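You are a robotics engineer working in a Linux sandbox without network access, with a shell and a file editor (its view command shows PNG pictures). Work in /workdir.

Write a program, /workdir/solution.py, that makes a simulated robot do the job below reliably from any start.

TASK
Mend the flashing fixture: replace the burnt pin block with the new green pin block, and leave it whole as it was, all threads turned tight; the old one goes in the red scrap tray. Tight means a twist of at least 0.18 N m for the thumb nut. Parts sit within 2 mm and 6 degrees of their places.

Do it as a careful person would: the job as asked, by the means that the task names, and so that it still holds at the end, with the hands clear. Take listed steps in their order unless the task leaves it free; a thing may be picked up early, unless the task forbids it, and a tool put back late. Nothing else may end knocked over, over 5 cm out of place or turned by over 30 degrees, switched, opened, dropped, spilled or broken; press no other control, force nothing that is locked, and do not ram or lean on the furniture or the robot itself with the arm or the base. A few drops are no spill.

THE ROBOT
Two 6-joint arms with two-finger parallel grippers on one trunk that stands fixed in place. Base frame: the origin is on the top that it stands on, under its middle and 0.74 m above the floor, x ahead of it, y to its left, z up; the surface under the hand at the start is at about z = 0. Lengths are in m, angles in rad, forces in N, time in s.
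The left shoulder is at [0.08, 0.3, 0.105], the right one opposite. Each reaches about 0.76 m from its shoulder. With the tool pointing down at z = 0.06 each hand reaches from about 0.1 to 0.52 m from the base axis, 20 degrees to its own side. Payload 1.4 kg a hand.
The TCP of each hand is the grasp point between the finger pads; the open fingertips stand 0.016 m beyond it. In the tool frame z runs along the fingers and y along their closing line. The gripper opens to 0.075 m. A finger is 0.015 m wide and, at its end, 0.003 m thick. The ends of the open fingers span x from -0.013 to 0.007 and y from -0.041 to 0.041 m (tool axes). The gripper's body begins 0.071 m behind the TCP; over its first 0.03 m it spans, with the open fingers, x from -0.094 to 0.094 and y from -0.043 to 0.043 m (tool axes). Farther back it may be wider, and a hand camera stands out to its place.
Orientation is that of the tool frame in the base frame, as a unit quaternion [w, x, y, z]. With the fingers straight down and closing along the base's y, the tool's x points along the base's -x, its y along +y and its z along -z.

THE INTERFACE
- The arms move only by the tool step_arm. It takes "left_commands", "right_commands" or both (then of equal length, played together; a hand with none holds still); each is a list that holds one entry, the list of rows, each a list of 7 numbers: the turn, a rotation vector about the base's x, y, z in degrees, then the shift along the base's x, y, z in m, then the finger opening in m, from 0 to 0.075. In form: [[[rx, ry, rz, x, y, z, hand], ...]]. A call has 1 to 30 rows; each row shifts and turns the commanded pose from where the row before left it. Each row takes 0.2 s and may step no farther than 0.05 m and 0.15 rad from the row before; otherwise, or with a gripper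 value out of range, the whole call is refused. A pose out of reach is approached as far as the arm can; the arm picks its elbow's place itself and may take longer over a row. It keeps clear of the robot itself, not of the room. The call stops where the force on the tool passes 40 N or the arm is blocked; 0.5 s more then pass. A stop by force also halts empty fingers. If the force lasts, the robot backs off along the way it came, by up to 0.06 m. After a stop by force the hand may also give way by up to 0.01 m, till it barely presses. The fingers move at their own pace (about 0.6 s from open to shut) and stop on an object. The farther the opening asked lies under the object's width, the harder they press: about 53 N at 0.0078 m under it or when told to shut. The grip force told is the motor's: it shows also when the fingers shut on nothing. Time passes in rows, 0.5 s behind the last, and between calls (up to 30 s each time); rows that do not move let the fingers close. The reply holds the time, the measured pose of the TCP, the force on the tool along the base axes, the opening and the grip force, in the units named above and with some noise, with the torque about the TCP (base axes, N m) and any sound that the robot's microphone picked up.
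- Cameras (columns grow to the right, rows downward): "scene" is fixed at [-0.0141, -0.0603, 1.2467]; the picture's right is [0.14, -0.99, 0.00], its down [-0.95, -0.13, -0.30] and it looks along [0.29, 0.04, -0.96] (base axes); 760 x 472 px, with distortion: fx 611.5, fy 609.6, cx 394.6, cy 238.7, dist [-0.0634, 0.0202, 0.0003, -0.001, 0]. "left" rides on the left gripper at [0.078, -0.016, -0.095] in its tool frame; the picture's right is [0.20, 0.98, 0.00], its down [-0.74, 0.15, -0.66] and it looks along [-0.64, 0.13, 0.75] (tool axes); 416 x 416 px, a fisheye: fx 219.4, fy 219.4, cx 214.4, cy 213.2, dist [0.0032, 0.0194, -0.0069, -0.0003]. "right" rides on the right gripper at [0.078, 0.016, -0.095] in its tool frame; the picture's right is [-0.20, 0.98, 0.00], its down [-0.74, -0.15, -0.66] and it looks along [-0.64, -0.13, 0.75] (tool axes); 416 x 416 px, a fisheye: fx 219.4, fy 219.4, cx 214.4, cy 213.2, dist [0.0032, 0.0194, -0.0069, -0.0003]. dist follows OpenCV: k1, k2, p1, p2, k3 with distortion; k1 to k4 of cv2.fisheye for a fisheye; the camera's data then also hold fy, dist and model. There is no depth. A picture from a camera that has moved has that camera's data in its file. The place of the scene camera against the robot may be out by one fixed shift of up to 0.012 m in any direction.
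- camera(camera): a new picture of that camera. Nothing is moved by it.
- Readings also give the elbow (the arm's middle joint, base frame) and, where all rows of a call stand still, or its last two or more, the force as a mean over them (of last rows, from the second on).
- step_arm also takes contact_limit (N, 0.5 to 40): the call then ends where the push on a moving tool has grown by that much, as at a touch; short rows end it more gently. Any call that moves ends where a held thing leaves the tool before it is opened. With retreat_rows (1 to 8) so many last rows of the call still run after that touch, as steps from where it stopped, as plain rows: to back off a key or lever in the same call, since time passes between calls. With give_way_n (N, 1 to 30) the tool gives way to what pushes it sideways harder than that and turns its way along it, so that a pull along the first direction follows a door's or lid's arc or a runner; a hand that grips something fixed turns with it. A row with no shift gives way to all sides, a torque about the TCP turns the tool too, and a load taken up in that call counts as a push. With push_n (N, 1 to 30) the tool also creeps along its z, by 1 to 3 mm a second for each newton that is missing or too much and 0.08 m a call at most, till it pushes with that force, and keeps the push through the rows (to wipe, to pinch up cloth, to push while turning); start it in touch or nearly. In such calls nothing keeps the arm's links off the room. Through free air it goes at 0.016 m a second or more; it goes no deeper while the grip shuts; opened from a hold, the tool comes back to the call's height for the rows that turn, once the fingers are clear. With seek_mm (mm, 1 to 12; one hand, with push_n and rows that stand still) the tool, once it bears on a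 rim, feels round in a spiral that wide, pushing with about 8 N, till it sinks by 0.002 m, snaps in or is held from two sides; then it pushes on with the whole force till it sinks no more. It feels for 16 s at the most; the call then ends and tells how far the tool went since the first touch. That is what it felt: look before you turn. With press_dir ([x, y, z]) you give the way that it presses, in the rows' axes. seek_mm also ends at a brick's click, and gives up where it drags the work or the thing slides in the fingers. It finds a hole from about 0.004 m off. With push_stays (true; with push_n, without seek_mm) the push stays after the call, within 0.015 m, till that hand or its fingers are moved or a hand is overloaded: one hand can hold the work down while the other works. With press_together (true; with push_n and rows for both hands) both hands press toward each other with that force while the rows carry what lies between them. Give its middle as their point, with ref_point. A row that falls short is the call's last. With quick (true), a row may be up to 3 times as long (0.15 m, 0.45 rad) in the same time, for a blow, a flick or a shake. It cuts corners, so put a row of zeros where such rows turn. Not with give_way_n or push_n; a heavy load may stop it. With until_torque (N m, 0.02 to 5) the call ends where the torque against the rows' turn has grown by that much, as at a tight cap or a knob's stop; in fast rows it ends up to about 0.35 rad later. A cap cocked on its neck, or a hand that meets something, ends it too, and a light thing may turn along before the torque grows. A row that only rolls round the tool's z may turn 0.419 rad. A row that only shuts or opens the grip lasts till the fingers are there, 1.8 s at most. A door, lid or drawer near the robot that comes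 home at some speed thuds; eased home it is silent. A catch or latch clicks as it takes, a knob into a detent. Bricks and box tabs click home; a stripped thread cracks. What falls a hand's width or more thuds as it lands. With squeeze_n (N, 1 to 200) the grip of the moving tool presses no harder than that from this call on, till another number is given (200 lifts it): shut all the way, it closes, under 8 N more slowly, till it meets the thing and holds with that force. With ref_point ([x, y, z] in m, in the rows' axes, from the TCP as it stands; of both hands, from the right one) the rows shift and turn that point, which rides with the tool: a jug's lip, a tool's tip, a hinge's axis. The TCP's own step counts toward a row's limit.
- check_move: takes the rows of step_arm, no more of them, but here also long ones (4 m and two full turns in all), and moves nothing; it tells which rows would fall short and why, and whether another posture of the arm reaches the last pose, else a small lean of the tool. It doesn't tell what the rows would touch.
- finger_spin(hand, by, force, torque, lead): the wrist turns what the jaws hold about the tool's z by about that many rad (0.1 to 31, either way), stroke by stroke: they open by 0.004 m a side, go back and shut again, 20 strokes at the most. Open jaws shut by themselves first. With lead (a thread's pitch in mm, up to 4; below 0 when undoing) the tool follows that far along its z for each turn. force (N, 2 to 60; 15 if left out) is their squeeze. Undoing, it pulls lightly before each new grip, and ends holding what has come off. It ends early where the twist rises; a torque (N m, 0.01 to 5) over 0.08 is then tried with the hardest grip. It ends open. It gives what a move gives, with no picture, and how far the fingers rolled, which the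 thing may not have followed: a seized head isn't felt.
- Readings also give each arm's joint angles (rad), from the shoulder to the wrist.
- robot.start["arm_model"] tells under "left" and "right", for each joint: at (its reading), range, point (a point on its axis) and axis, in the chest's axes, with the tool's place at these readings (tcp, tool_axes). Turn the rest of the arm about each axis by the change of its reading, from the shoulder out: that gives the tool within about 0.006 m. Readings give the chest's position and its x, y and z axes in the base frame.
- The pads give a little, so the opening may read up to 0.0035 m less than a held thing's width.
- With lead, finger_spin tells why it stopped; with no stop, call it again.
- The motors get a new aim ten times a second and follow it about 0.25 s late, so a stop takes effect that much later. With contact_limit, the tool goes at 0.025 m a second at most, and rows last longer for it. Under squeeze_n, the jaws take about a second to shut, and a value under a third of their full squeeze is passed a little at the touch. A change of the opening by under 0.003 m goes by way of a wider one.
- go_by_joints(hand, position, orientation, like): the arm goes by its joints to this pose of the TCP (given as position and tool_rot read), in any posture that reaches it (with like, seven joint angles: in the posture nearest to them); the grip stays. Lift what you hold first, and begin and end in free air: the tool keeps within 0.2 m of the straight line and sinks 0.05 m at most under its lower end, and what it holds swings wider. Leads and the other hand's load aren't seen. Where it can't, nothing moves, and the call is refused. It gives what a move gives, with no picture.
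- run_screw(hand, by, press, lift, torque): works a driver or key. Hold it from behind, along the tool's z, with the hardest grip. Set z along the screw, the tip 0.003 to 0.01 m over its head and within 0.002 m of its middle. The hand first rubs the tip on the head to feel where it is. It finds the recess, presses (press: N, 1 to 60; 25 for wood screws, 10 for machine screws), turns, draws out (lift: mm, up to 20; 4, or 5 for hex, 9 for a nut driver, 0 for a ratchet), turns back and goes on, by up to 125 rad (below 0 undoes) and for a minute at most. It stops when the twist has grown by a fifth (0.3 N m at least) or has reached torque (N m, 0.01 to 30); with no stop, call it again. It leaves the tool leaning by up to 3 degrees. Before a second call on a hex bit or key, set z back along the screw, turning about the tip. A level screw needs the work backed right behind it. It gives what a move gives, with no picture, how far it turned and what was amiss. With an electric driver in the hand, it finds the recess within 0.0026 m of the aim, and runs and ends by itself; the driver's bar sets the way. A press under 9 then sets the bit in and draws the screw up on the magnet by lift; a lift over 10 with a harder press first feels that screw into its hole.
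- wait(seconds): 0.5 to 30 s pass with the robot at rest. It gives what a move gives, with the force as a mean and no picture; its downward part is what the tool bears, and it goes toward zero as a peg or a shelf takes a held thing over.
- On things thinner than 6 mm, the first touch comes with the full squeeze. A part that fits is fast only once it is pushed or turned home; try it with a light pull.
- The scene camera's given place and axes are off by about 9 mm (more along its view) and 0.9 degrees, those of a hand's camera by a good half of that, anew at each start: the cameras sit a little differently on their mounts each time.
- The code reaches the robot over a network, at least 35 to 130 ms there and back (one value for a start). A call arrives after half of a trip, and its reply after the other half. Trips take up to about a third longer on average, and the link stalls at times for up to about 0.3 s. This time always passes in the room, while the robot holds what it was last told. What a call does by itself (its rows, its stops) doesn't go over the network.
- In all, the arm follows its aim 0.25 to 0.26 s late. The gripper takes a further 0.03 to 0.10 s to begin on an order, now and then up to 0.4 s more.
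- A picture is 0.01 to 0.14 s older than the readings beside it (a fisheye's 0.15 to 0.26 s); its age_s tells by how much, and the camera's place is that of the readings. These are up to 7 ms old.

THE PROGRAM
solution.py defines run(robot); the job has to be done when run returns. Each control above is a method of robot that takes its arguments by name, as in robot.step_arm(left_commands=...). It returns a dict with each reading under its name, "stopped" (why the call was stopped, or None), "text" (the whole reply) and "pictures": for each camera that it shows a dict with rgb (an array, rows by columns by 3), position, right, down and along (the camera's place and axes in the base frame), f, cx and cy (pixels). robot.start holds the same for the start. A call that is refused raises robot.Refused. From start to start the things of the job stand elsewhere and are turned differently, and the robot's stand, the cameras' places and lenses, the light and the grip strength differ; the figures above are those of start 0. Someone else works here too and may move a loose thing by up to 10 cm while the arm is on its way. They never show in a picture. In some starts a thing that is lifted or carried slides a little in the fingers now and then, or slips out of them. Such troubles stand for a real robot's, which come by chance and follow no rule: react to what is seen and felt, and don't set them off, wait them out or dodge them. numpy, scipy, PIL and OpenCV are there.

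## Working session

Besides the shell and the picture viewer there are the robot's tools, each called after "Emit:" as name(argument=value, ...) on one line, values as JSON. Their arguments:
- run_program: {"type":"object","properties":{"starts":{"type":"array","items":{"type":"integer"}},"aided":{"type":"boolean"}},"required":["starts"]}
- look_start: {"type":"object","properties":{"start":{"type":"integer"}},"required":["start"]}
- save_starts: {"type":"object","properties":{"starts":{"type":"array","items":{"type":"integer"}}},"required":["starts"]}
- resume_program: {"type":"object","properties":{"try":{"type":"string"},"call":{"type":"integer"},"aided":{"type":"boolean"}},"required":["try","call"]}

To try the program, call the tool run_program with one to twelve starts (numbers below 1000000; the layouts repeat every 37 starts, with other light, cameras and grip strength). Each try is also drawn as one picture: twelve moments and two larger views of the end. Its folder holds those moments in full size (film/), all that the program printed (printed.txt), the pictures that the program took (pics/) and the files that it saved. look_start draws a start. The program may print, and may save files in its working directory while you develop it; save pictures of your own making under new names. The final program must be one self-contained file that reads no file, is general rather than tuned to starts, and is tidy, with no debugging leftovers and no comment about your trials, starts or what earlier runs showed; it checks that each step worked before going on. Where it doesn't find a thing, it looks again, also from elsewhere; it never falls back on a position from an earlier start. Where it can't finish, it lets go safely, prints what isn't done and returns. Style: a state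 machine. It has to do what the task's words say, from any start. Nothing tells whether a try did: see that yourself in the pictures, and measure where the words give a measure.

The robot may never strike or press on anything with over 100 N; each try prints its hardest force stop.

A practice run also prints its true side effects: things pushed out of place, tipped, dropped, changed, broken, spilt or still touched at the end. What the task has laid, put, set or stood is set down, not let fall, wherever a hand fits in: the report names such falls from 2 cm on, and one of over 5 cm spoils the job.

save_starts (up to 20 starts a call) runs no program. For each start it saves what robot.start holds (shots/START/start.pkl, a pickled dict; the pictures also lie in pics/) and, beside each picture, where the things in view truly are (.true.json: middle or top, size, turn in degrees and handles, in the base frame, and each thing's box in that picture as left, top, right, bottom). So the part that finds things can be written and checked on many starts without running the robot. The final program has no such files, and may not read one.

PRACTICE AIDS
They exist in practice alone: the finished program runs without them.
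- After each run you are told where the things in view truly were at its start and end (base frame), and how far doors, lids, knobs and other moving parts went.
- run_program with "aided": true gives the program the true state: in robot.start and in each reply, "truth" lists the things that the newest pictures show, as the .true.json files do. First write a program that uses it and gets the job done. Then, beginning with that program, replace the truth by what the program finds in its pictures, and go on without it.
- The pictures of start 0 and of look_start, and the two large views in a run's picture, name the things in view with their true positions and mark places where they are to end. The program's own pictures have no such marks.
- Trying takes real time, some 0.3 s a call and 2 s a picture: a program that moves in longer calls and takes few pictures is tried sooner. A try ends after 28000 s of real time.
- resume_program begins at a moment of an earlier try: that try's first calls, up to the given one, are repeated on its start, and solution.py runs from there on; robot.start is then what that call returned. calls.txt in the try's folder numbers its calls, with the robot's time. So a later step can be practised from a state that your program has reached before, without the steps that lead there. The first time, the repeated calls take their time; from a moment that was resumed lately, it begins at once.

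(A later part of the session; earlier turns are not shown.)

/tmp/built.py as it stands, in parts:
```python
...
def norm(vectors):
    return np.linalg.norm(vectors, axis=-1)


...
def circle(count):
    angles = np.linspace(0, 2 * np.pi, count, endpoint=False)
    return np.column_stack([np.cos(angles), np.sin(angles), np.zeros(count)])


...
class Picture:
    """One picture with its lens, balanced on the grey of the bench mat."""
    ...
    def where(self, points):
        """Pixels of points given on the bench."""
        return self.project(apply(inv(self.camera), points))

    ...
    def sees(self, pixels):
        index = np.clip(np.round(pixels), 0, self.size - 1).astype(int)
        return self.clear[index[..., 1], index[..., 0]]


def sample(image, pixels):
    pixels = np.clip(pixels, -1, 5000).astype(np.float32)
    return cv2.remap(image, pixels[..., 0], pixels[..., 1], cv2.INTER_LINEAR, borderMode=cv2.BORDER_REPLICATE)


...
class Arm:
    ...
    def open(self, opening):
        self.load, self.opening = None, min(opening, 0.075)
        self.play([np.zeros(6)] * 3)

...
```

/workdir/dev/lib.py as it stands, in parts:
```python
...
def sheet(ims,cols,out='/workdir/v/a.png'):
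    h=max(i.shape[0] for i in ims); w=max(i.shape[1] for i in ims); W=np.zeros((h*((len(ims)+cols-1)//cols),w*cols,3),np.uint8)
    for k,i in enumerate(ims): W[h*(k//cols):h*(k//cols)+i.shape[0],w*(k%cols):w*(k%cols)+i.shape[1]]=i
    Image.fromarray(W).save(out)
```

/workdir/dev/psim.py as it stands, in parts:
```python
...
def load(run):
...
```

View /workdir/v/a.png

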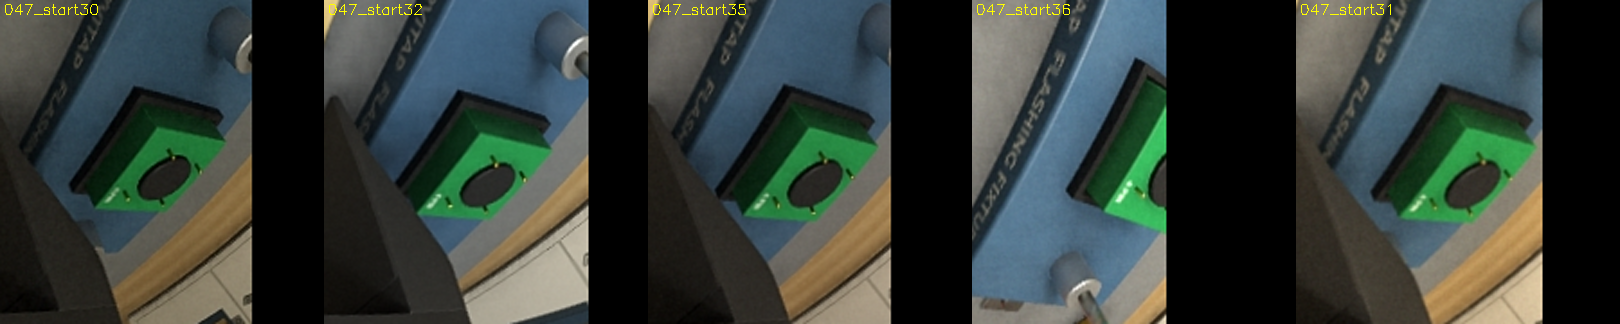

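Emit:
run_program(starts=[370000,481001,592002,703003,814004,925005,37006,74007,111008,148009,185010,222011])

```text
start 370000: the program ran to its end; ended at 823 s after 367 calls; force stops 0; side effects: none; picture: runs/048_start370000/film.png
truly, at the start (base frame, m): green pin block middle [0.375, 0.138, 0.009], turned 143.0 degrees; nest plate middle [0.35, -0.01, 0.037], turned -90.0 degrees; reference board middle [0.35, -0.01, 0.041], turned -90.0 degrees; red bridge middle [0.35, -0.01, 0.05], turned -90.0 degrees; thumb nut middle [0.35, 0.046, 0.066], turned -90.0 degrees; thumb nut middle [0.35, -0.066, 0.066], turned -90.0 degrees; burnt pin block middle [0.35, -0.01, 0.027], turned -90.0 degrees; red scrap tray top [0.369, -0.185, 0.004], turned -98.0 degrees; white plug middle [0.401, 0.291, 0.005], turned -90.0 degrees; blue plug middle [0.398, 0.345, 0.005], turned -90.0 degrees; white plug middle [0.401, 0.245, 0.005], turned -90.0 degrees; blue plug middle [0.397, 0.391, 0.005], turned -90.0 degrees; red scrap tray middle [0.369, -0.185, 0.014], turned -98.0 degrees; white lead middle [0.279, 0.268, 0.002]; blue lead middle [0.279, 0.368, 0.002]; docked watch head middle [0.519, 0.42, 0.051], turned -20.0 degrees
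truly, at the end (base frame, m): green pin block middle [0.375, 0.138, 0.009], turned 143.0 degrees; nest plate middle [0.35, -0.01, 0.037], turned -90.0 degrees; reference board middle [0.35, -0.01, 0.041], turned -90.0 degrees; red bridge middle [0.35, -0.01, 0.05], turned -90.0 degrees; thumb nut middle [0.35, 0.046, 0.066], turned -90.0 degrees; thumb nut middle [0.498, -0.1, 0.013], turned -39.0 degrees; burnt pin block middle [0.35, -0.01, 0.027], turned -90.0 degrees; red scrap tray top [0.369, -0.185, 0.004], turned -98.0 degrees; white plug middle [0.401, 0.291, 0.005], turned -90.0 degrees; blue plug middle [0.398, 0.345, 0.005], turned -90.0 degrees; white plug middle [0.401, 0.245, 0.005], turned -90.0 degrees; blue plug middle [0.397, 0.391, 0.005], turned -90.0 degrees; red scrap tray middle [0.369, -0.185, 0.014], turned -98.0 degrees; white lead middle [0.279, 0.268, 0.002]; blue lead middle [0.279, 0.368, 0.002]; red plug middle [0.398, 0.445, 0.005], turned -90.0 degrees
unscrew, right thumb nut: it slipped out of the fingers
find, right thumb nut: the right thumb nut was not found
find, right thumb nut: the right thumb nut was not found
find, right thumb nut: the right thumb nut was not found
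find, right thumb nut: the right thumb nut was not found
find, right thumb nut: the right thumb nut was not found
find, right thumb nut: the right thumb nut was not found
find, right thumb nut: the right thumb nut was not found
find, right thumb nut: the right thumb nut was not found
find, right thumb nut: the right thumb nut was not found
Not done: the burnt pin block is not in the tray; the green pin block is not in its place; the right thumb nut is not in its place; the right thumb nut is not tight

start 481001: the program ran to its end; ended at 1152 s after 597 calls; force stops 0; side effects: none; picture: runs/048_start481001/film.png
truly, at the start (base frame, m): green pin block middle [0.343, 0.194, 0.009], turned -99.0 degrees; nest plate middle [0.3, 0.04, 0.037], turned -90.0 degrees; reference board middle [0.3, 0.04, 0.041], turned -90.0 degrees; red bridge middle [0.3, 0.04, 0.05], turned -90.0 degrees; thumb nut middle [0.3, 0.096, 0.066], turned -90.0 degrees; thumb nut middle [0.3, -0.016, 0.066], turned -90.0 degrees; red scrap tray top [0.32, -0.156, 0.004], turned -59.0 degrees; white plug middle [0.351, 0.295, 0.005], turned -90.0 degrees; white plug middle [0.351, 0.341, 0.005], turned -90.0 degrees; blue plug middle [0.348, 0.395, 0.005], turned -90.0 degrees; blue plug middle [0.347, 0.441, 0.005], turned -90.0 degrees; red scrap tray middle [0.32, -0.156, 0.014], turned -59.0 degrees; docked watch head middle [0.469, 0.47, 0.051], turned -20.0 degrees; white lead middle [0.229, 0.318, 0.002]; red plug middle [0.348, 0.495, 0.005], turned -90.0 degrees; blue lead middle [0.229, 0.418, 0.002]
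truly, at the end (base frame, m): nest plate middle [0.3, 0.039, 0.037], turned -90.0 degrees; reference board middle [0.301, 0.039, 0.041], turned -89.0 degrees; red bridge middle [0.3, 0.04, 0.05], turned -90.0 degrees; thumb nut middle [0.3, 0.096, 0.066], turned -94.0 degrees; thumb nut middle [0.3, -0.016, 0.066], turned 10.0 degrees; burnt pin block middle [0.322, -0.155, 0.013], turned 31.0 degrees; red scrap tray top [0.32, -0.156, 0.004], turned -59.0 degrees; white plug middle [0.351, 0.295, 0.005], turned -90.0 degrees; white plug middle [0.351, 0.341, 0.005], turned -90.0 degrees; blue plug middle [0.348, 0.395, 0.005], turned -90.0 degrees; blue plug middle [0.347, 0.441, 0.005], turned -90.0 degrees; red scrap tray middle [0.32, -0.156, 0.014], turned -59.0 degrees; white lead middle [0.229, 0.318, 0.002]; fixture leaflet middle [0.541, -0.092, 0.133], turned -98.0 degrees; blue lead middle [0.229, 0.418, 0.002]; docked watch head middle [0.469, 0.562, 0.051], turned -20.0 degrees
Done: the green pin block is fitted, both nuts are tight and the burnt block is in the tray.

start 592002: the program ran to its end; ended at 1060 s after 406 calls; force stops 0; side effects: none; picture: runs/048_start592002/film.png
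truly, at the start (base frame, m): green pin block middle [0.399, 0.057, 0.009], turned -17.0 degrees; nest plate middle [0.3, -0.01, 0.037], turned -90.0 degrees; reference board middle [0.3, -0.01, 0.041], turned -90.0 degrees; red bridge middle [0.3, -0.01, 0.05], turned -90.0 degrees; thumb nut middle [0.3, 0.046, 0.066], turned -90.0 degrees; thumb nut middle [0.3, -0.066, 0.066], turned -90.0 degrees; burnt pin block middle [0.3, -0.01, 0.027], turned -90.0 degrees; red scrap tray top [0.211, -0.201, 0.004], turned -88.0 degrees; white plug middle [0.351, 0.291, 0.005], turned -90.0 degrees; blue plug middle [0.348, 0.345, 0.005], turned -90.0 degrees; white plug middle [0.351, 0.245, 0.005], turned -90.0 degrees; docked watch head middle [0.469, 0.42, 0.051], turned -20.0 degrees; blue plug middle [0.347, 0.391, 0.005], turned -90.0 degrees; red plug middle [0.348, 0.445, 0.005], turned -90.0 degrees; white lead middle [0.229, 0.268, 0.002]; blue lead middle [0.229, 0.368, 0.002]
truly, at the end (base frame, m): green pin block middle [0.399, 0.057, 0.009], turned -17.0 degrees; nest plate middle [0.3, -0.01, 0.037], turned -90.0 degrees; reference board middle [0.3, -0.01, 0.041], turned -90.0 degrees; red bridge middle [0.3, -0.01, 0.05], turned -90.0 degrees; thumb nut middle [0.3, 0.046, 0.066], turned -90.0 degrees; thumb nut middle [0.417, -0.054, 0.013], turned 34.0 degrees; burnt pin block middle [0.3, -0.01, 0.027], turned -90.0 degrees; red scrap tray top [0.211, -0.201, 0.004], turned -88.0 degrees; white plug middle [0.351, 0.291, 0.005], turned -90.0 degrees; blue plug middle [0.348, 0.345, 0.005], turned -90.0 degrees; white plug middle [0.351, 0.245, 0.005], turned -90.0 degrees; docked watch head middle [0.469, 0.42, 0.051], turned -20.0 degrees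; blue plug middle [0.347, 0.391, 0.005], turned -90.0 degrees; red plug middle [0.348, 0.445, 0.005], turned -90.0 degrees; white lead middle [0.229, 0.268, 0.002]; docked watch head middle [0.469, 0.512, 0.051], turned -20.0 degrees
park, right thumb nut: it slipped out of the fingers
find, right thumb nut: the right thumb nut was not found
find, right thumb nut: the right thumb nut was not found
find, right thumb nut: the right thumb nut was not found
find, right thumb nut: the right thumb nut was not found
find, right thumb nut: the right thumb nut was not found
find, right thumb nut: the right thumb nut was not found
find, right thumb nut: the right thumb nut was not found
find, right thumb nut: the right thumb nut was not found
find, right thumb nut: the right thumb nut was not found
Not done: the burnt pin block is not in the tray; the green pin block is not in its place; the right thumb nut is not in its place; the right thumb nut is not tight

start 703003: the program ran to its end; ended at 1226 s after 620 calls; force stops 0; side effects: none; picture: runs/048_start703003/film.png
truly, at the start (base frame, m): green pin block middle [0.246, 0.205, 0.009], turned -117.0 degrees; nest plate middle [0.3, 0.04, 0.037], turned -90.0 degrees; reference board middle [0.3, 0.04, 0.041], turned -90.0 degrees; red bridge middle [0.3, 0.04, 0.05], turned -90.0 degrees; thumb nut middle [0.3, 0.096, 0.066], turned -90.0 degrees; thumb nut middle [0.3, -0.016, 0.066], turned -90.0 degrees; red scrap tray top [0.29, -0.193, 0.004], turned -74.0 degrees; white plug middle [0.351, 0.295, 0.005], turned -90.0 degrees; white plug middle [0.351, 0.341, 0.005], turned -90.0 degrees; blue plug middle [0.348, 0.395, 0.005], turned -90.0 degrees; red scrap tray middle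 [0.29, -0.193, 0.014], turned -74.0 degrees; blue plug middle [0.347, 0.441, 0.005], turned -90.0 degrees; docked watch head middle [0.469, 0.47, 0.051], turned -20.0 degrees; white lead middle [0.229, 0.318, 0.002]; red plug middle [0.348, 0.495, 0.005], turned -90.0 degrees; blue lead middle [0.229, 0.418, 0.002]
truly, at the end (base frame, m): green pin block middle [0.3, 0.04, 0.027], turned -90.0 degrees; nest plate middle [0.3, 0.04, 0.037], turned -90.0 degrees; reference board middle [0.301, 0.04, 0.041], turned -89.0 degrees; red bridge middle [0.3, 0.04, 0.05], turned -90.0 degrees; thumb nut middle [0.3, 0.096, 0.066], turned -97.0 degrees; thumb nut middle [0.3, -0.016, 0.066], turned 47.0 degrees; burnt pin block middle [0.291, -0.192, 0.013], turned 15.0 degrees; red scrap tray top [0.29, -0.194, 0.004], turned -74.0 degrees; white plug middle [0.351, 0.295, 0.005], turned -90.0 degrees; white plug middle [0.351, 0.341, 0.005], turned -90.0 degrees; blue plug middle [0.348, 0.395, 0.005], turned -90.0 degrees; red scrap tray middle [0.29, -0.194, 0.014], turned -74.0 degrees; blue plug middle [0.347, 0.441, 0.005], turned -90.0 degrees; docked watch head middle [0.469, 0.47, 0.051], turned -20.0 degrees; white lead middle [0.229, 0.318, 0.002]; red plug middle [0.348, 0.495, 0.005], turned -90.0 degrees
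Done: the green pin block is fitted, both nuts are tight and the burnt block is in the tray.

start 814004: the program ran to its end; ended at 1298 s after 671 calls; force stops 0; side effects: none; picture: runs/048_start814004/film.png
truly, at the start (base frame, m): green pin block middle [0.38, 0.086, 0.009], turned 32.0 degrees; nest plate middle [0.35, -0.06, 0.037], turned -90.0 degrees; reference board middle [0.35, -0.06, 0.041], turned -90.0 degrees; red bridge middle [0.35, -0.06, 0.05], turned -90.0 degrees; thumb nut middle [0.35, -0.004, 0.066], turned -90.0 degrees; thumb nut middle [0.35, -0.116, 0.066], turned -90.0 degrees; burnt pin block middle [0.35, -0.06, 0.027], turned -90.0 degrees; red scrap tray top [0.372, -0.277, 0.004], turned -99.0 degrees; blue plug middle [0.398, 0.295, 0.005], turned -90.0 degrees; red scrap tray middle [0.372, -0.277, 0.014], turned -99.0 degrees; blue plug middle [0.397, 0.341, 0.005], turned -90.0 degrees; white plug middle [0.401, 0.241, 0.005], turned -90.0 degrees; red plug middle [0.398, 0.395, 0.005], turned -90.0 degrees; white plug middle [0.401, 0.195, 0.005], turned -90.0 degrees; docked watch head middle [0.519, 0.37, 0.051], turned -20.0 degrees; blue lead middle [0.279, 0.318, 0.002]
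truly, at the end (base frame, m): green pin block middle [0.35, -0.06, 0.027], turned -90.0 degrees; nest plate middle [0.35, -0.06, 0.037], turned -90.0 degrees; reference board middle [0.35, -0.059, 0.041], turned -90.0 degrees; red bridge middle [0.35, -0.06, 0.05], turned -90.0 degrees; thumb nut middle [0.35, -0.004, 0.066], turned 133.0 degrees; thumb nut middle [0.35, -0.116, 0.066], turned -88.0 degrees; burnt pin block middle [0.374, -0.276, 0.013], turned -99.0 degrees; red scrap tray top [0.372, -0.277, 0.004], turned -99.0 degrees; red scrap tray middle [0.372, -0.277, 0.014], turned -99.0 degrees; blue plug middle [0.397, 0.341, 0.005], turned -90.0 degrees; docked watch head middle [0.519, 0.37, 0.051], turned -20.0 degrees; white plug middle [0.401, 0.195, 0.005], turned -90.0 degrees; white lead middle [0.279, 0.218, 0.002]; fixture leaflet middle [0.584, -0.051, 0.133], turned -81.0 degrees; wiring chart middle [0.687, 0.468, 0.144], turned -90.0 degrees
Done: the green pin block is fitted, both nuts are tight and the burnt block is in the tray.

start 925005: the program ran to its end; ended at 1308 s after 669 calls; force stops 0; side effects: none; picture: runs/048_start925005/film.png
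truly, at the start (base frame, m): green pin block middle [0.327, 0.204, 0.009], turned 120.0 degrees; nest plate middle [0.3, 0.04, 0.037], turned -90.0 degrees; reference board middle [0.3, 0.04, 0.041], turned -90.0 degrees; red bridge middle [0.3, 0.04, 0.05], turned -90.0 degrees; thumb nut middle [0.3, -0.016, 0.066], turned -90.0 degrees; red scrap tray top [0.39, -0.157, 0.004], turned -98.0 degrees; white plug middle [0.351, 0.295, 0.005], turned -90.0 degrees; white plug middle [0.351, 0.341, 0.005], turned -90.0 degrees; blue plug middle [0.348, 0.395, 0.005], turned -90.0 degrees; red scrap tray middle [0.39, -0.157, 0.014], turned -98.0 degrees; blue plug middle [0.347, 0.441, 0.005], turned -90.0 degrees; docked watch head middle [0.469, 0.47, 0.051], turned -20.0 degrees; white lead middle [0.229, 0.318, 0.002]; red plug middle [0.348, 0.495, 0.005], turned -90.0 degrees; blue lead middle [0.229, 0.418, 0.002]; red plug middle [0.347, 0.541, 0.005], turned -90.0 degrees
truly, at the end (base frame, m): green pin block middle [0.3, 0.04, 0.027], turned -90.0 degrees; nest plate middle [0.3, 0.04, 0.037], turned -90.0 degrees; reference board middle [0.301, 0.04, 0.041], turned -89.0 degrees; red bridge middle [0.3, 0.04, 0.05], turned -91.0 degrees; thumb nut middle [0.3, 0.096, 0.066], turned -77.0 degrees; thumb nut middle [0.3, -0.016, 0.066], turned -160.0 degrees; burnt pin block middle [0.392, -0.157, 0.013], turned -8.0 degrees; red scrap tray top [0.39, -0.157, 0.004], turned -98.0 degrees; white plug middle [0.351, 0.295, 0.005], turned -90.0 degrees; white plug middle [0.351, 0.341, 0.005], turned -90.0 degrees; blue plug middle [0.348, 0.395, 0.005], turned -90.0 degrees; red scrap tray middle [0.39, -0.157, 0.014], turned -98.0 degrees; docked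 watch head middle [0.469, 0.47, 0.051], turned -20.0 degrees; blue plug middle [0.347, 0.441, 0.005], turned -90.0 degrees; white lead middle [0.229, 0.318, 0.002]; red plug middle [0.348, 0.495, 0.005], turned -90.0 degrees
verify, reference board: it does not sit in its place
Done: the green pin block is fitted, both nuts are tight and the burnt block is in the tray.

start 37006: the program ran to its end; ended at 1077 s after 561 calls; force stops 0; side effects: none; picture: runs/048_start37006/film.png
truly, at the start (base frame, m): green pin block middle [0.185, 0.172, 0.009], turned 36.0 degrees; nest plate middle [0.35, 0.04, 0.037], turned -90.0 degrees; reference board middle [0.35, 0.04, 0.041], turned -90.0 degrees; red bridge middle [0.35, 0.04, 0.05], turned -90.0 degrees; thumb nut middle [0.35, 0.096, 0.066], turned -90.0 degrees; thumb nut middle [0.35, -0.016, 0.066], turned -90.0 degrees; burnt pin block middle [0.35, 0.04, 0.027], turned -90.0 degrees; red scrap tray top [0.284, -0.136, 0.004], turned -117.0 degrees; white plug middle [0.401, 0.295, 0.005], turned -90.0 degrees; white plug middle [0.401, 0.341, 0.005], turned -90.0 degrees; blue plug middle [0.398, 0.395, 0.005], turned -90.0 degrees; white lead middle [0.279, 0.318, 0.002]; blue plug middle [0.397, 0.441, 0.005], turned -90.0 degrees; blue lead middle [0.279, 0.418, 0.002]; docked watch head middle [0.519, 0.47, 0.051], turned -20.0 degrees; red scrap tray middle [0.284, -0.136, 0.014], turned -117.0 degrees
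truly, at the end (base frame, m): green pin block middle [0.35, 0.04, 0.027], turned -90.0 degrees; nest plate middle [0.35, 0.04, 0.037], turned -90.0 degrees; reference board middle [0.351, 0.039, 0.041], turned -89.0 degrees; red bridge middle [0.35, 0.04, 0.05], turned -90.0 degrees; thumb nut middle [0.35, 0.096, 0.066], turned 162.0 degrees; thumb nut middle [0.35, -0.016, 0.066], turned -163.0 degrees; burnt pin block middle [0.287, -0.137, 0.013], turned -116.0 degrees; red scrap tray top [0.284, -0.136, 0.004], turned -117.0 degrees; white plug middle [0.401, 0.295, 0.005], turned -90.0 degrees; white plug middle [0.401, 0.341, 0.005], turned -90.0 degrees; blue plug middle [0.398, 0.395, 0.005], turned -90.0 degrees; blue plug middle [0.397, 0.441, 0.005], turned -90.0 degrees; white lead middle [0.279, 0.318, 0.002]; docked watch head middle [0.519, 0.47, 0.051], turned -20.0 degrees; blue lead middle [0.279, 0.418, 0.002]; red scrap tray middle [0.284, -0.136, 0.014], turned -117.0 degrees
Done: the green pin block is fitted, both nuts are tight and the burnt block is in the tray.

start 74007: the program ran to its end; ended at 1157 s after 581 calls; force stops 0; side effects: none; picture: runs/048_start74007/film.png
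truly, at the start (base frame, m): green pin block middle [0.215, -0.194, 0.009], turned -18.0 degrees; nest plate middle [0.3, -0.01, 0.037], turned -90.0 degrees; reference board middle [0.3, -0.01, 0.041], turned -90.0 degrees; red bridge middle [0.3, -0.01, 0.05], turned -90.0 degrees; thumb nut middle [0.3, 0.046, 0.066], turned -90.0 degrees; thumb nut middle [0.3, -0.066, 0.066], turned -90.0 degrees; red scrap tray top [0.398, -0.191, 0.004], turned -74.0 degrees; white plug middle [0.351, 0.291, 0.005], turned -90.0 degrees; white plug middle [0.351, 0.245, 0.005], turned -90.0 degrees; blue plug middle [0.348, 0.345, 0.005], turned -90.0 degrees; red scrap tray middle [0.398, -0.191, 0.014], turned -74.0 degrees; docked watch head middle [0.469, 0.42, 0.051], turned -20.0 degrees; blue plug middle [0.347, 0.391, 0.005], turned -90.0 degrees; red plug middle [0.348, 0.445, 0.005], turned -90.0 degrees; white lead middle [0.229, 0.268, 0.002]; blue lead middle [0.229, 0.368, 0.002]
truly, at the end (base frame, m): nest plate middle [0.3, -0.01, 0.037], turned -90.0 degrees; reference board middle [0.3, -0.009, 0.041], turned -89.0 degrees; red bridge middle [0.3, -0.01, 0.05], turned -90.0 degrees; thumb nut middle [0.3, 0.046, 0.066], turned 89.0 degrees; thumb nut middle [0.3, -0.066, 0.066], turned 82.0 degrees; burnt pin block middle [0.402, -0.189, 0.013], turned 16.0 degrees; red scrap tray top [0.398, -0.191, 0.004], turned -74.0 degrees; white plug middle [0.351, 0.245, 0.005], turned -90.0 degrees; white plug middle [0.351, 0.291, 0.005], turned -90.0 degrees; blue plug middle [0.348, 0.345, 0.005], turned -90.0 degrees; docked watch head middle [0.469, 0.42, 0.051], turned -20.0 degrees; red scrap tray middle [0.398, -0.191, 0.014], turned -74.0 degrees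; blue plug middle [0.347, 0.391, 0.005], turned -90.0 degrees; white lead middle [0.229, 0.268, 0.002]; fixture leaflet middle [0.588, -0.159, 0.133], turned -87.0 degrees; red plug middle [0.348, 0.445, 0.005], turned -90.0 degrees
the reference board does not show clearly in the fingers
seat, green pin block: it slipped out of the fingers
Done: the green pin block is fitted, both nuts are tight and the burnt block is in the tray.

start 111008: the program ran to its end; ended at 1243 s after 638 calls; force stops 0; side effects: none; picture: runs/048_start111008/film.png
truly, at the start (base frame, m): green pin block middle [0.369, 0.213, 0.009], turned -72.0 degrees; nest plate middle [0.3, 0.04, 0.037], turned -90.0 degrees; reference board middle [0.3, 0.04, 0.041], turned -90.0 degrees; red bridge middle [0.3, 0.04, 0.05], turned -90.0 degrees; thumb nut middle [0.3, 0.096, 0.066], turned -90.0 degrees; thumb nut middle [0.3, -0.016, 0.066], turned -90.0 degrees; burnt pin block middle [0.3, 0.04, 0.027], turned -90.0 degrees; red scrap tray top [0.245, -0.163, 0.004], turned -106.0 degrees; white plug middle [0.351, 0.295, 0.005], turned -90.0 degrees; white plug middle [0.351, 0.341, 0.005], turned -90.0 degrees; blue plug middle [0.348, 0.395, 0.005], turned -90.0 degrees; blue plug middle [0.347, 0.441, 0.005], turned -90.0 degrees; docked watch head middle [0.469, 0.47, 0.051], turned -20.0 degrees; white lead middle [0.229, 0.318, 0.002]; red plug middle [0.348, 0.495, 0.005], turned -90.0 degrees; red scrap tray middle [0.245, -0.163, 0.014], turned -106.0 degrees
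truly, at the end (base frame, m): green pin block middle [0.3, 0.04, 0.027], turned -90.0 degrees; nest plate middle [0.3, 0.04, 0.037], turned -90.0 degrees; reference board middle [0.3, 0.04, 0.041], turned -90.0 degrees; red bridge middle [0.3, 0.04, 0.05], turned -90.0 degrees; thumb nut middle [0.3, 0.096, 0.066], turned -35.0 degrees; thumb nut middle [0.3, -0.016, 0.066], turned -92.0 degrees; burnt pin block middle [0.247, -0.165, 0.013], turned -17.0 degrees; red scrap tray top [0.245, -0.163, 0.004], turned -106.0 degrees; white plug middle [0.351, 0.295, 0.005], turned -90.0 degrees; white plug middle [0.351, 0.341, 0.005], turned -90.0 degrees; docked watch head middle [0.469, 0.47, 0.051], turned -20.0 degrees; white lead middle [0.229, 0.318, 0.002]; red scrap tray middle [0.245, -0.163, 0.014], turned -106.0 degrees; blue lead middle [0.229, 0.418, 0.002]; fixture leaflet middle [0.56, -0.094, 0.133], turned -82.0 degrees; red lead middle [0.229, 0.518, 0.002]
verify, reference board: it does not sit in its place
Done: the green pin block is fitted, both nuts are tight and the burnt block is in the tray.

start 148009: the program ran to its end; ended at 1222 s after 635 calls; force stops 0; side effects: none; picture: runs/048_start148009/film.png
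truly, at the start (base frame, m): green pin block middle [0.285, 0.195, 0.009], turned -172.0 degrees; nest plate middle [0.35, 0.04, 0.037], turned -90.0 degrees; reference board middle [0.35, 0.04, 0.041], turned -90.0 degrees; red bridge middle [0.35, 0.04, 0.05], turned -90.0 degrees; thumb nut middle [0.35, 0.096, 0.066], turned -90.0 degrees; thumb nut middle [0.35, -0.016, 0.066], turned -90.0 degrees; burnt pin block middle [0.35, 0.04, 0.027], turned -90.0 degrees; red scrap tray top [0.269, -0.155, 0.004], turned -57.0 degrees; white plug middle [0.401, 0.295, 0.005], turned -90.0 degrees; white plug middle [0.401, 0.341, 0.005], turned -90.0 degrees; blue plug middle [0.398, 0.395, 0.005], turned -90.0 degrees; white lead middle [0.279, 0.318, 0.002]; blue plug middle [0.397, 0.441, 0.005], turned -90.0 degrees; blue lead middle [0.279, 0.418, 0.002]; red scrap tray middle [0.269, -0.155, 0.014], turned -57.0 degrees; red plug middle [0.398, 0.495, 0.005], turned -90.0 degrees
truly, at the end (base frame, m): green pin block middle [0.35, 0.04, 0.027], turned -90.0 degrees; nest plate middle [0.35, 0.04, 0.037], turned -90.0 degrees; reference board middle [0.35, 0.041, 0.041], turned -90.0 degrees; red bridge middle [0.35, 0.04, 0.05], turned -90.0 degrees; thumb nut middle [0.35, 0.096, 0.066], turned -41.0 degrees; thumb nut middle [0.35, -0.016, 0.066], turned 151.0 degrees; burnt pin block middle [0.277, -0.15, 0.013], turned -147.0 degrees; red scrap tray top [0.269, -0.155, 0.004], turned -57.0 degrees; white plug middle [0.401, 0.295, 0.005], turned -90.0 degrees; white plug middle [0.401, 0.341, 0.005], turned -90.0 degrees; blue plug middle [0.398, 0.395, 0.005], turned -90.0 degrees; white lead middle [0.279, 0.318, 0.002]; blue plug middle [0.397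, 0.441, 0.005], turned -90.0 degrees; blue lead middle [0.279, 0.418, 0.002]; docked watch head middle [0.519, 0.47, 0.051], turned -20.0 degrees; red scrap tray middle [0.269, -0.155, 0.014], turned -57.0 degrees
seat, left thumb nut: it slipped out of the fingers
seat, right thumb nut: it slipped out of the fingers
Done: the green pin block is fitted, both nuts are tight and the burnt block is in the tray.

start 185010: the program ran to its end; ended at 1237 s after 609 calls; force stops 0; side effects: none; picture: runs/048_start185010/film.png
truly, at the start (base frame, m): green pin block middle [0.4, 0.025, 0.009], turned 149.0 degrees; nest plate middle [0.3, 0.04, 0.037], turned -90.0 degrees; reference board middle [0.3, 0.04, 0.041], turned -90.0 degrees; red bridge middle [0.3, 0.04, 0.05], turned -90.0 degrees; thumb nut middle [0.3, 0.096, 0.066], turned -90.0 degrees; thumb nut middle [0.3, -0.016, 0.066], turned -90.0 degrees; burnt pin block middle [0.3, 0.04, 0.027], turned -90.0 degrees; red scrap tray top [0.272, -0.142, 0.004], turned -122.0 degrees; white plug middle [0.351, 0.295, 0.005], turned -90.0 degrees; white plug middle [0.351, 0.341, 0.005], turned -90.0 degrees; blue plug middle [0.348, 0.395, 0.005], turned -90.0 degrees; blue plug middle [0.347, 0.441, 0.005], turned -90.0 degrees; docked watch head middle [0.469, 0.47, 0.051], turned -20.0 degrees; white lead middle [0.229, 0.318, 0.002]; red plug middle [0.348, 0.495, 0.005], turned -90.0 degrees; blue lead middle [0.229, 0.418, 0.002]
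truly, at the end (base frame, m): green pin block middle [0.3, 0.04, 0.027], turned -89.0 degrees; nest plate middle [0.3, 0.04, 0.037], turned -90.0 degrees; reference board middle [0.3, 0.04, 0.041], turned -89.0 degrees; red bridge middle [0.3, 0.04, 0.05], turned -90.0 degrees; thumb nut middle [0.3, 0.096, 0.066], turned 79.0 degrees; thumb nut middle [0.3, -0.016, 0.066], turned -118.0 degrees; burnt pin block middle [0.272, -0.144, 0.013], turned -122.0 degrees; red scrap tray top [0.272, -0.142, 0.004], turned -122.0 degrees; white plug middle [0.351, 0.295, 0.005], turned -90.0 degrees; white plug middle [0.351, 0.341, 0.005], turned -90.0 degrees; blue plug middle [0.348, 0.395, 0.005], turned -90.0 degrees; white lead middle [0.229, 0.318, 0.002]; blue plug middle [0.347, 0.441, 0.005], turned -90.0 degrees; docked watch head middle [0.469, 0.47, 0.051], turned -20.0 degrees; blue lead middle [0.229, 0.418, 0.002]; red scrap tray middle [0.272, -0.142, 0.014], turned -122.0 degrees
Done: the green pin block is fitted, both nuts are tight and the burnt block is in the tray.

start 222011: the program ran to its end; ended at 1184 s after 603 calls; force stops 0; side effects: none; picture: runs/048_start222011/film.png
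truly, at the start (base frame, m): green pin block middle [0.451, 0.178, 0.009], turned -25.0 degrees; nest plate middle [0.35, 0.04, 0.037], turned -90.0 degrees; reference board middle [0.35, 0.04, 0.041], turned -90.0 degrees; red bridge middle [0.35, 0.04, 0.05], turned -90.0 degrees; thumb nut middle [0.35, 0.096, 0.066], turned -90.0 degrees; thumb nut middle [0.35, -0.016, 0.066], turned -90.0 degrees; burnt pin block middle [0.35, 0.04, 0.027], turned -90.0 degrees; red scrap tray top [0.371, -0.193, 0.004], turned -53.0 degrees; white plug middle [0.401, 0.295, 0.005], turned -90.0 degrees; white plug middle [0.401, 0.341, 0.005], turned -90.0 degrees; blue plug middle [0.398, 0.395, 0.005], turned -90.0 degrees; red scrap tray middle [0.371, -0.193, 0.014], turned -53.0 degrees; white lead middle [0.279, 0.318, 0.002]; blue plug middle [0.397, 0.441, 0.005], turned -90.0 degrees; blue lead middle [0.279, 0.418, 0.002]; docked watch head middle [0.519, 0.47, 0.051], turned -20.0 degrees
truly, at the end (base frame, m): green pin block middle [0.35, 0.04, 0.027], turned -90.0 degrees; nest plate middle [0.35, 0.04, 0.037], turned -90.0 degrees; reference board middle [0.351, 0.04, 0.041], turned -90.0 degrees; red bridge middle [0.35, 0.04, 0.05], turned -90.0 degrees; thumb nut middle [0.35, 0.096, 0.066], turned -70.0 degrees; thumb nut middle [0.35, -0.016, 0.066], turned -68.0 degrees; burnt pin block middle [0.374, -0.193, 0.013], turned -143.0 degrees; red scrap tray top [0.371, -0.193, 0.004], turned -53.0 degrees; white plug middle [0.401, 0.295, 0.005], turned -90.0 degrees; white plug middle [0.401, 0.341, 0.005], turned -90.0 degrees; blue plug middle [0.398, 0.395, 0.005], turned -90.0 degrees; red scrap tray middle [0.371, -0.193, 0.014], turned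 -53.0 degrees; white lead middle [0.279, 0.318, 0.002]; blue lead middle [0.279, 0.418, 0.002]; docked watch head middle [0.519, 0.47, 0.051], turned -20.0 degrees; fixture leaflet middle [0.626, 0.033, 0.133], turned -87.0 degrees
Done: the green pin block is fitted, both nuts are tight and the burnt block is in the tray.
```

```bash
cd /workdir/dev; cat > nv.py <<'E'
"""nv.py RUN x y z first last [cols]: crops round a true point in the hand pictures (told camera)"""
from lib import *
import glob,json
from PIL import Image
run=sys.argv[1]; P=np.array(list(map(float,sys.argv[2:5]))); a,z=map(int,sys.argv[5:7]); ims=[]
def shot(f):
    d=json.load(open(f[:-3]+'json')); d['rgb']=np.array(Image.open(f).convert('RGB')); return d
for f in sorted(glob.glob(f'../runs/{run}/pics/*_[lr]*.png')):
    n=int(f.split('/')[-1].split('_')[0])
    if a<=n<=z:
        p=Picture(shot(f)); im=p.rgb.copy(); q=p.where(P[None])[0]
        cv2.circle(im,tuple(np.round(q).astype(int).tolist()),25,(255,0,255),1); cv2.putText(im,f.split('/')[-1][:-4],(3,14),0,.5,(255,255,0),1); ims.append(im)
print(len(ims)); sheet(ims[:12],4)
E
python3 nv.py 048_start592002 0.417 -0.054 0.013 56 110; sed -n 50,75p ../runs/048_start592002/calls.txt | cut -c1-100 | tr '\n' ';'
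```

```text
0
50 107.9 s step_arm;51 110.1 s step_arm;52 112.1 s step_arm;53 113.9 s step_arm;54 115.9 s step_arm;55 119.8 s step_arm;56 123.1 s step_arm;57 125.3 s step_arm;58 127.3 s step_arm;59 129.3 s step_arm;60 131.3 s step_arm;61 135.2 s step_arm;62 138.5 s step_arm;63 140.7 s step_arm;64 142.5 s step_arm;65 144.3 s step_arm;66 146.3 s step_arm;67 150.2 s step_arm;68 153.5 s step_arm;69 155.6 s step_arm;70 157.6 s step_arm;71 159.6 s step_arm;72 161.6 s step_arm;73 165.3 s step_arm;74 168.5 s step_arm;75 170.6 s step_arm;Traceback (most recent call last):
  File "/workdir/dev/nv.py", line 13, in <module>
    print(len(ims)); sheet(ims[:12],4)
                     ~~~~~^^^^^^^^^^^^
  File "/workdir/dev/lib.py", line 32, in sheet
    h=max(i.shape[0] for i in ims); w=max(i.shape[1] for i in ims); W=np.zeros((h*((len(ims)+cols-1)//cols),w*cols,3),np.uint8)
ValueError: max() iterable argument is empty
```

View /workdir/v/a.png

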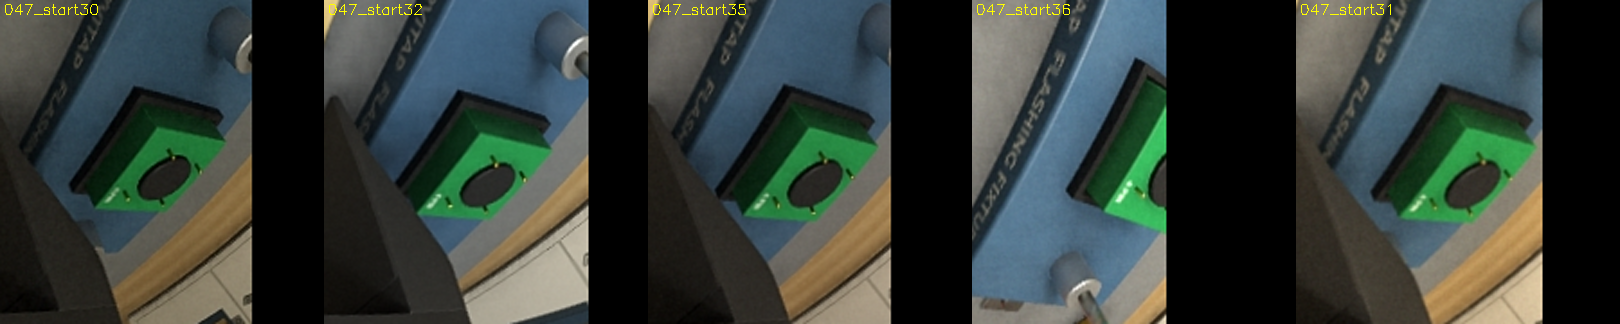

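```bash
cd /workdir/dev; ls ../runs/048_start592002/pics/*.png | xargs -n1 basename | head -44 | tr '\n' ' '; echo; ls ../runs/048_start370000/pics/*.png | xargs -n1 basename | head -40 | tr '\n' ' '; python3 nv.py 048_start592002 0.417 -0.054 0.013 111 145
```

```text
000_left.png 000_right.png 000_scene.png 001_scene.png 003_left.png 004_left.png 007_left.png 009_left.png 013_right.png 014_right.png 017_right.png 019_right.png 026_right.png 028_right.png 114_right.png 118_right.png 121_right.png 123_right.png 125_right.png 129_left.png 131_left.png 134_left.png 137_right.png 140_right.png 142_right.png 146_right.png 149_left.png 151_left.png 154_left.png 157_left.png 159_left.png 162_left.png 164_left.png 166_left.png 170_right.png 172_right.png 174_right.png 178_left.png 180_left.png 182_left.png 186_left.png 189_right.png 191_right.png 193_right.png 
000_left.png 000_right.png 000_scene.png 001_scene.png 003_left.png 004_left.png 007_left.png 009_left.png 013_right.png 014_right.png 017_right.png 019_right.png 026_right.png 028_right.png 070_right.png 072_right.png 075_right.png 078_right.png 082_left.png 084_left.png 087_left.png 090_right.png 093_right.png 095_right.png 099_right.png 102_left.png 105_left.png 107_left.png 111_left.png 113_left.png 115_left.png 118_left.png 120_left.png 124_right.png 126_right.png 128_right.png 132_left.png 134_left.png 136_left.png 140_left.png 11xargs: basename: terminated by signal 13
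xargs: basename: terminated by signal 13
```

View /workdir/v/a.png

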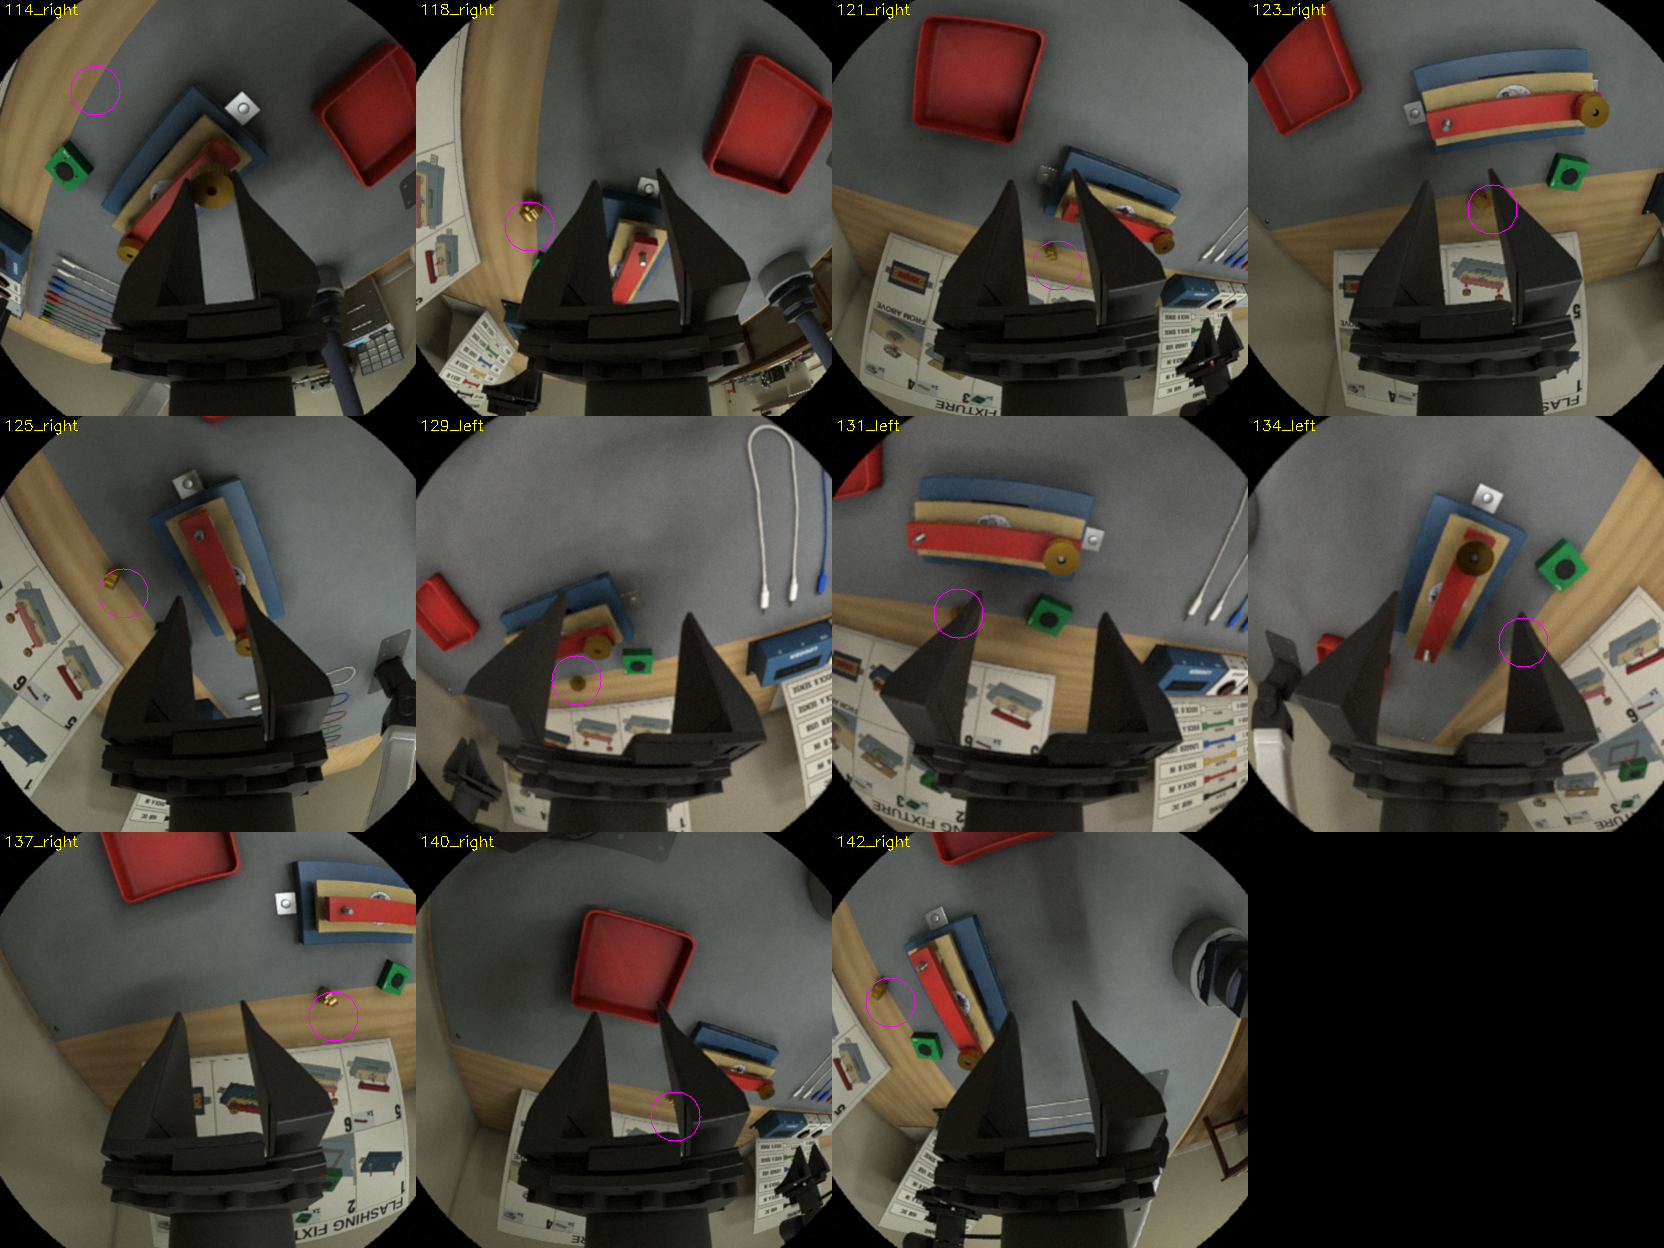

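```bash
cd /workdir/dev; cat > nv2.py <<'E'
from lib import *
import glob,json
from PIL import Image
def shot(f):
    d=json.load(open(f[:-3]+'json')); d['rgb']=np.array(Image.open(f).convert('RGB')); return d
ims=[];ims2=[]
for run,P,ns in (('048_start592002',(.417,-.054,.013),(118,121,125,129,137,142)),('048_start370000',(.498,-.1,.013),(70,72,75,78,90,93))):
    for n in ns:
        f=glob.glob(f'../runs/{run}/pics/{n:03d}_*.png')[0]; p=Picture(shot(f)); q=np.round(p.where(np.array([P]))[0]).astype(int)
        sat=norm(p.chroma); col=cv2.applyColorMap(np.clip(sat/2*255,0,255).astype(np.uint8),cv2.COLORMAP_JET)[...,::-1]
        for im,L in ((p.rgb,ims),(col,ims2)):
            im=np.pad(im,((60,60),(60,60),(0,0)))[q[1]+10:q[1]+110,q[0]+10:q[0]+110]; L.append(cv2.resize(im,None,fx=2.6,fy=2.6,interpolation=cv2.INTER_CUBIC))
        w=p.where(np.array([[x,y,0] for x in np.arange(.47,.5,.005) for y in np.arange(-.3,.2,.01)])+[.03*(P[0]>.45)-.02,0,0]); s=sample(sat,w[None])[0][p.sees(w)]
        box=sat[max(q[1]-25,0):q[1]+25,max(q[0]-25,0):q[0]+25]
        print(run,n,'wood',np.percentile(s,[50,90]).round(2),'nut top40px',np.sort(box.ravel())[[-100,-40,-1]].round(2))
sheet(ims[:6]+ims2[:6]+ims[6:]+ims2[6:],6)
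E
python3 nv2.py
```

```text
048_start592002 118 wood [0.4  0.43] nut top40px [1.14 1.47 1.99]
048_start592002 121 wood [0.15 0.43] nut top40px [0.86 1.03 1.28]
048_start592002 125 wood [0.41 0.44] nut top40px [1.03 1.17 1.34]
048_start592002 129 wood [0.37 0.43] nut top40px [1.03 1.13 1.57]
048_start592002 137 wood [0.37 0.44] nut top40px [0.66 0.95 1.26]
048_start592002 142 wood [0.42 0.45] nut top40px [0.94 1.05 1.19]
048_start370000 70 wood [0.4  0.43] nut top40px [1.23 1.5  1.98]
048_start370000 72 wood [0.16 0.43] nut top40px [0.44 1.13 1.5 ]
048_start370000 75 wood [0.41 0.49] nut top40px [1.   1.27 1.78]
048_start370000 78 wood [0.41 0.45] nut top40px [1.31 1.6  1.88]
048_start370000 90 wood [0.39 0.45] nut top40px [1.31 1.7  2.1 ]
048_start370000 93 wood [0.14 0.61] nut top40px [1.58 1.68 1.98]
```

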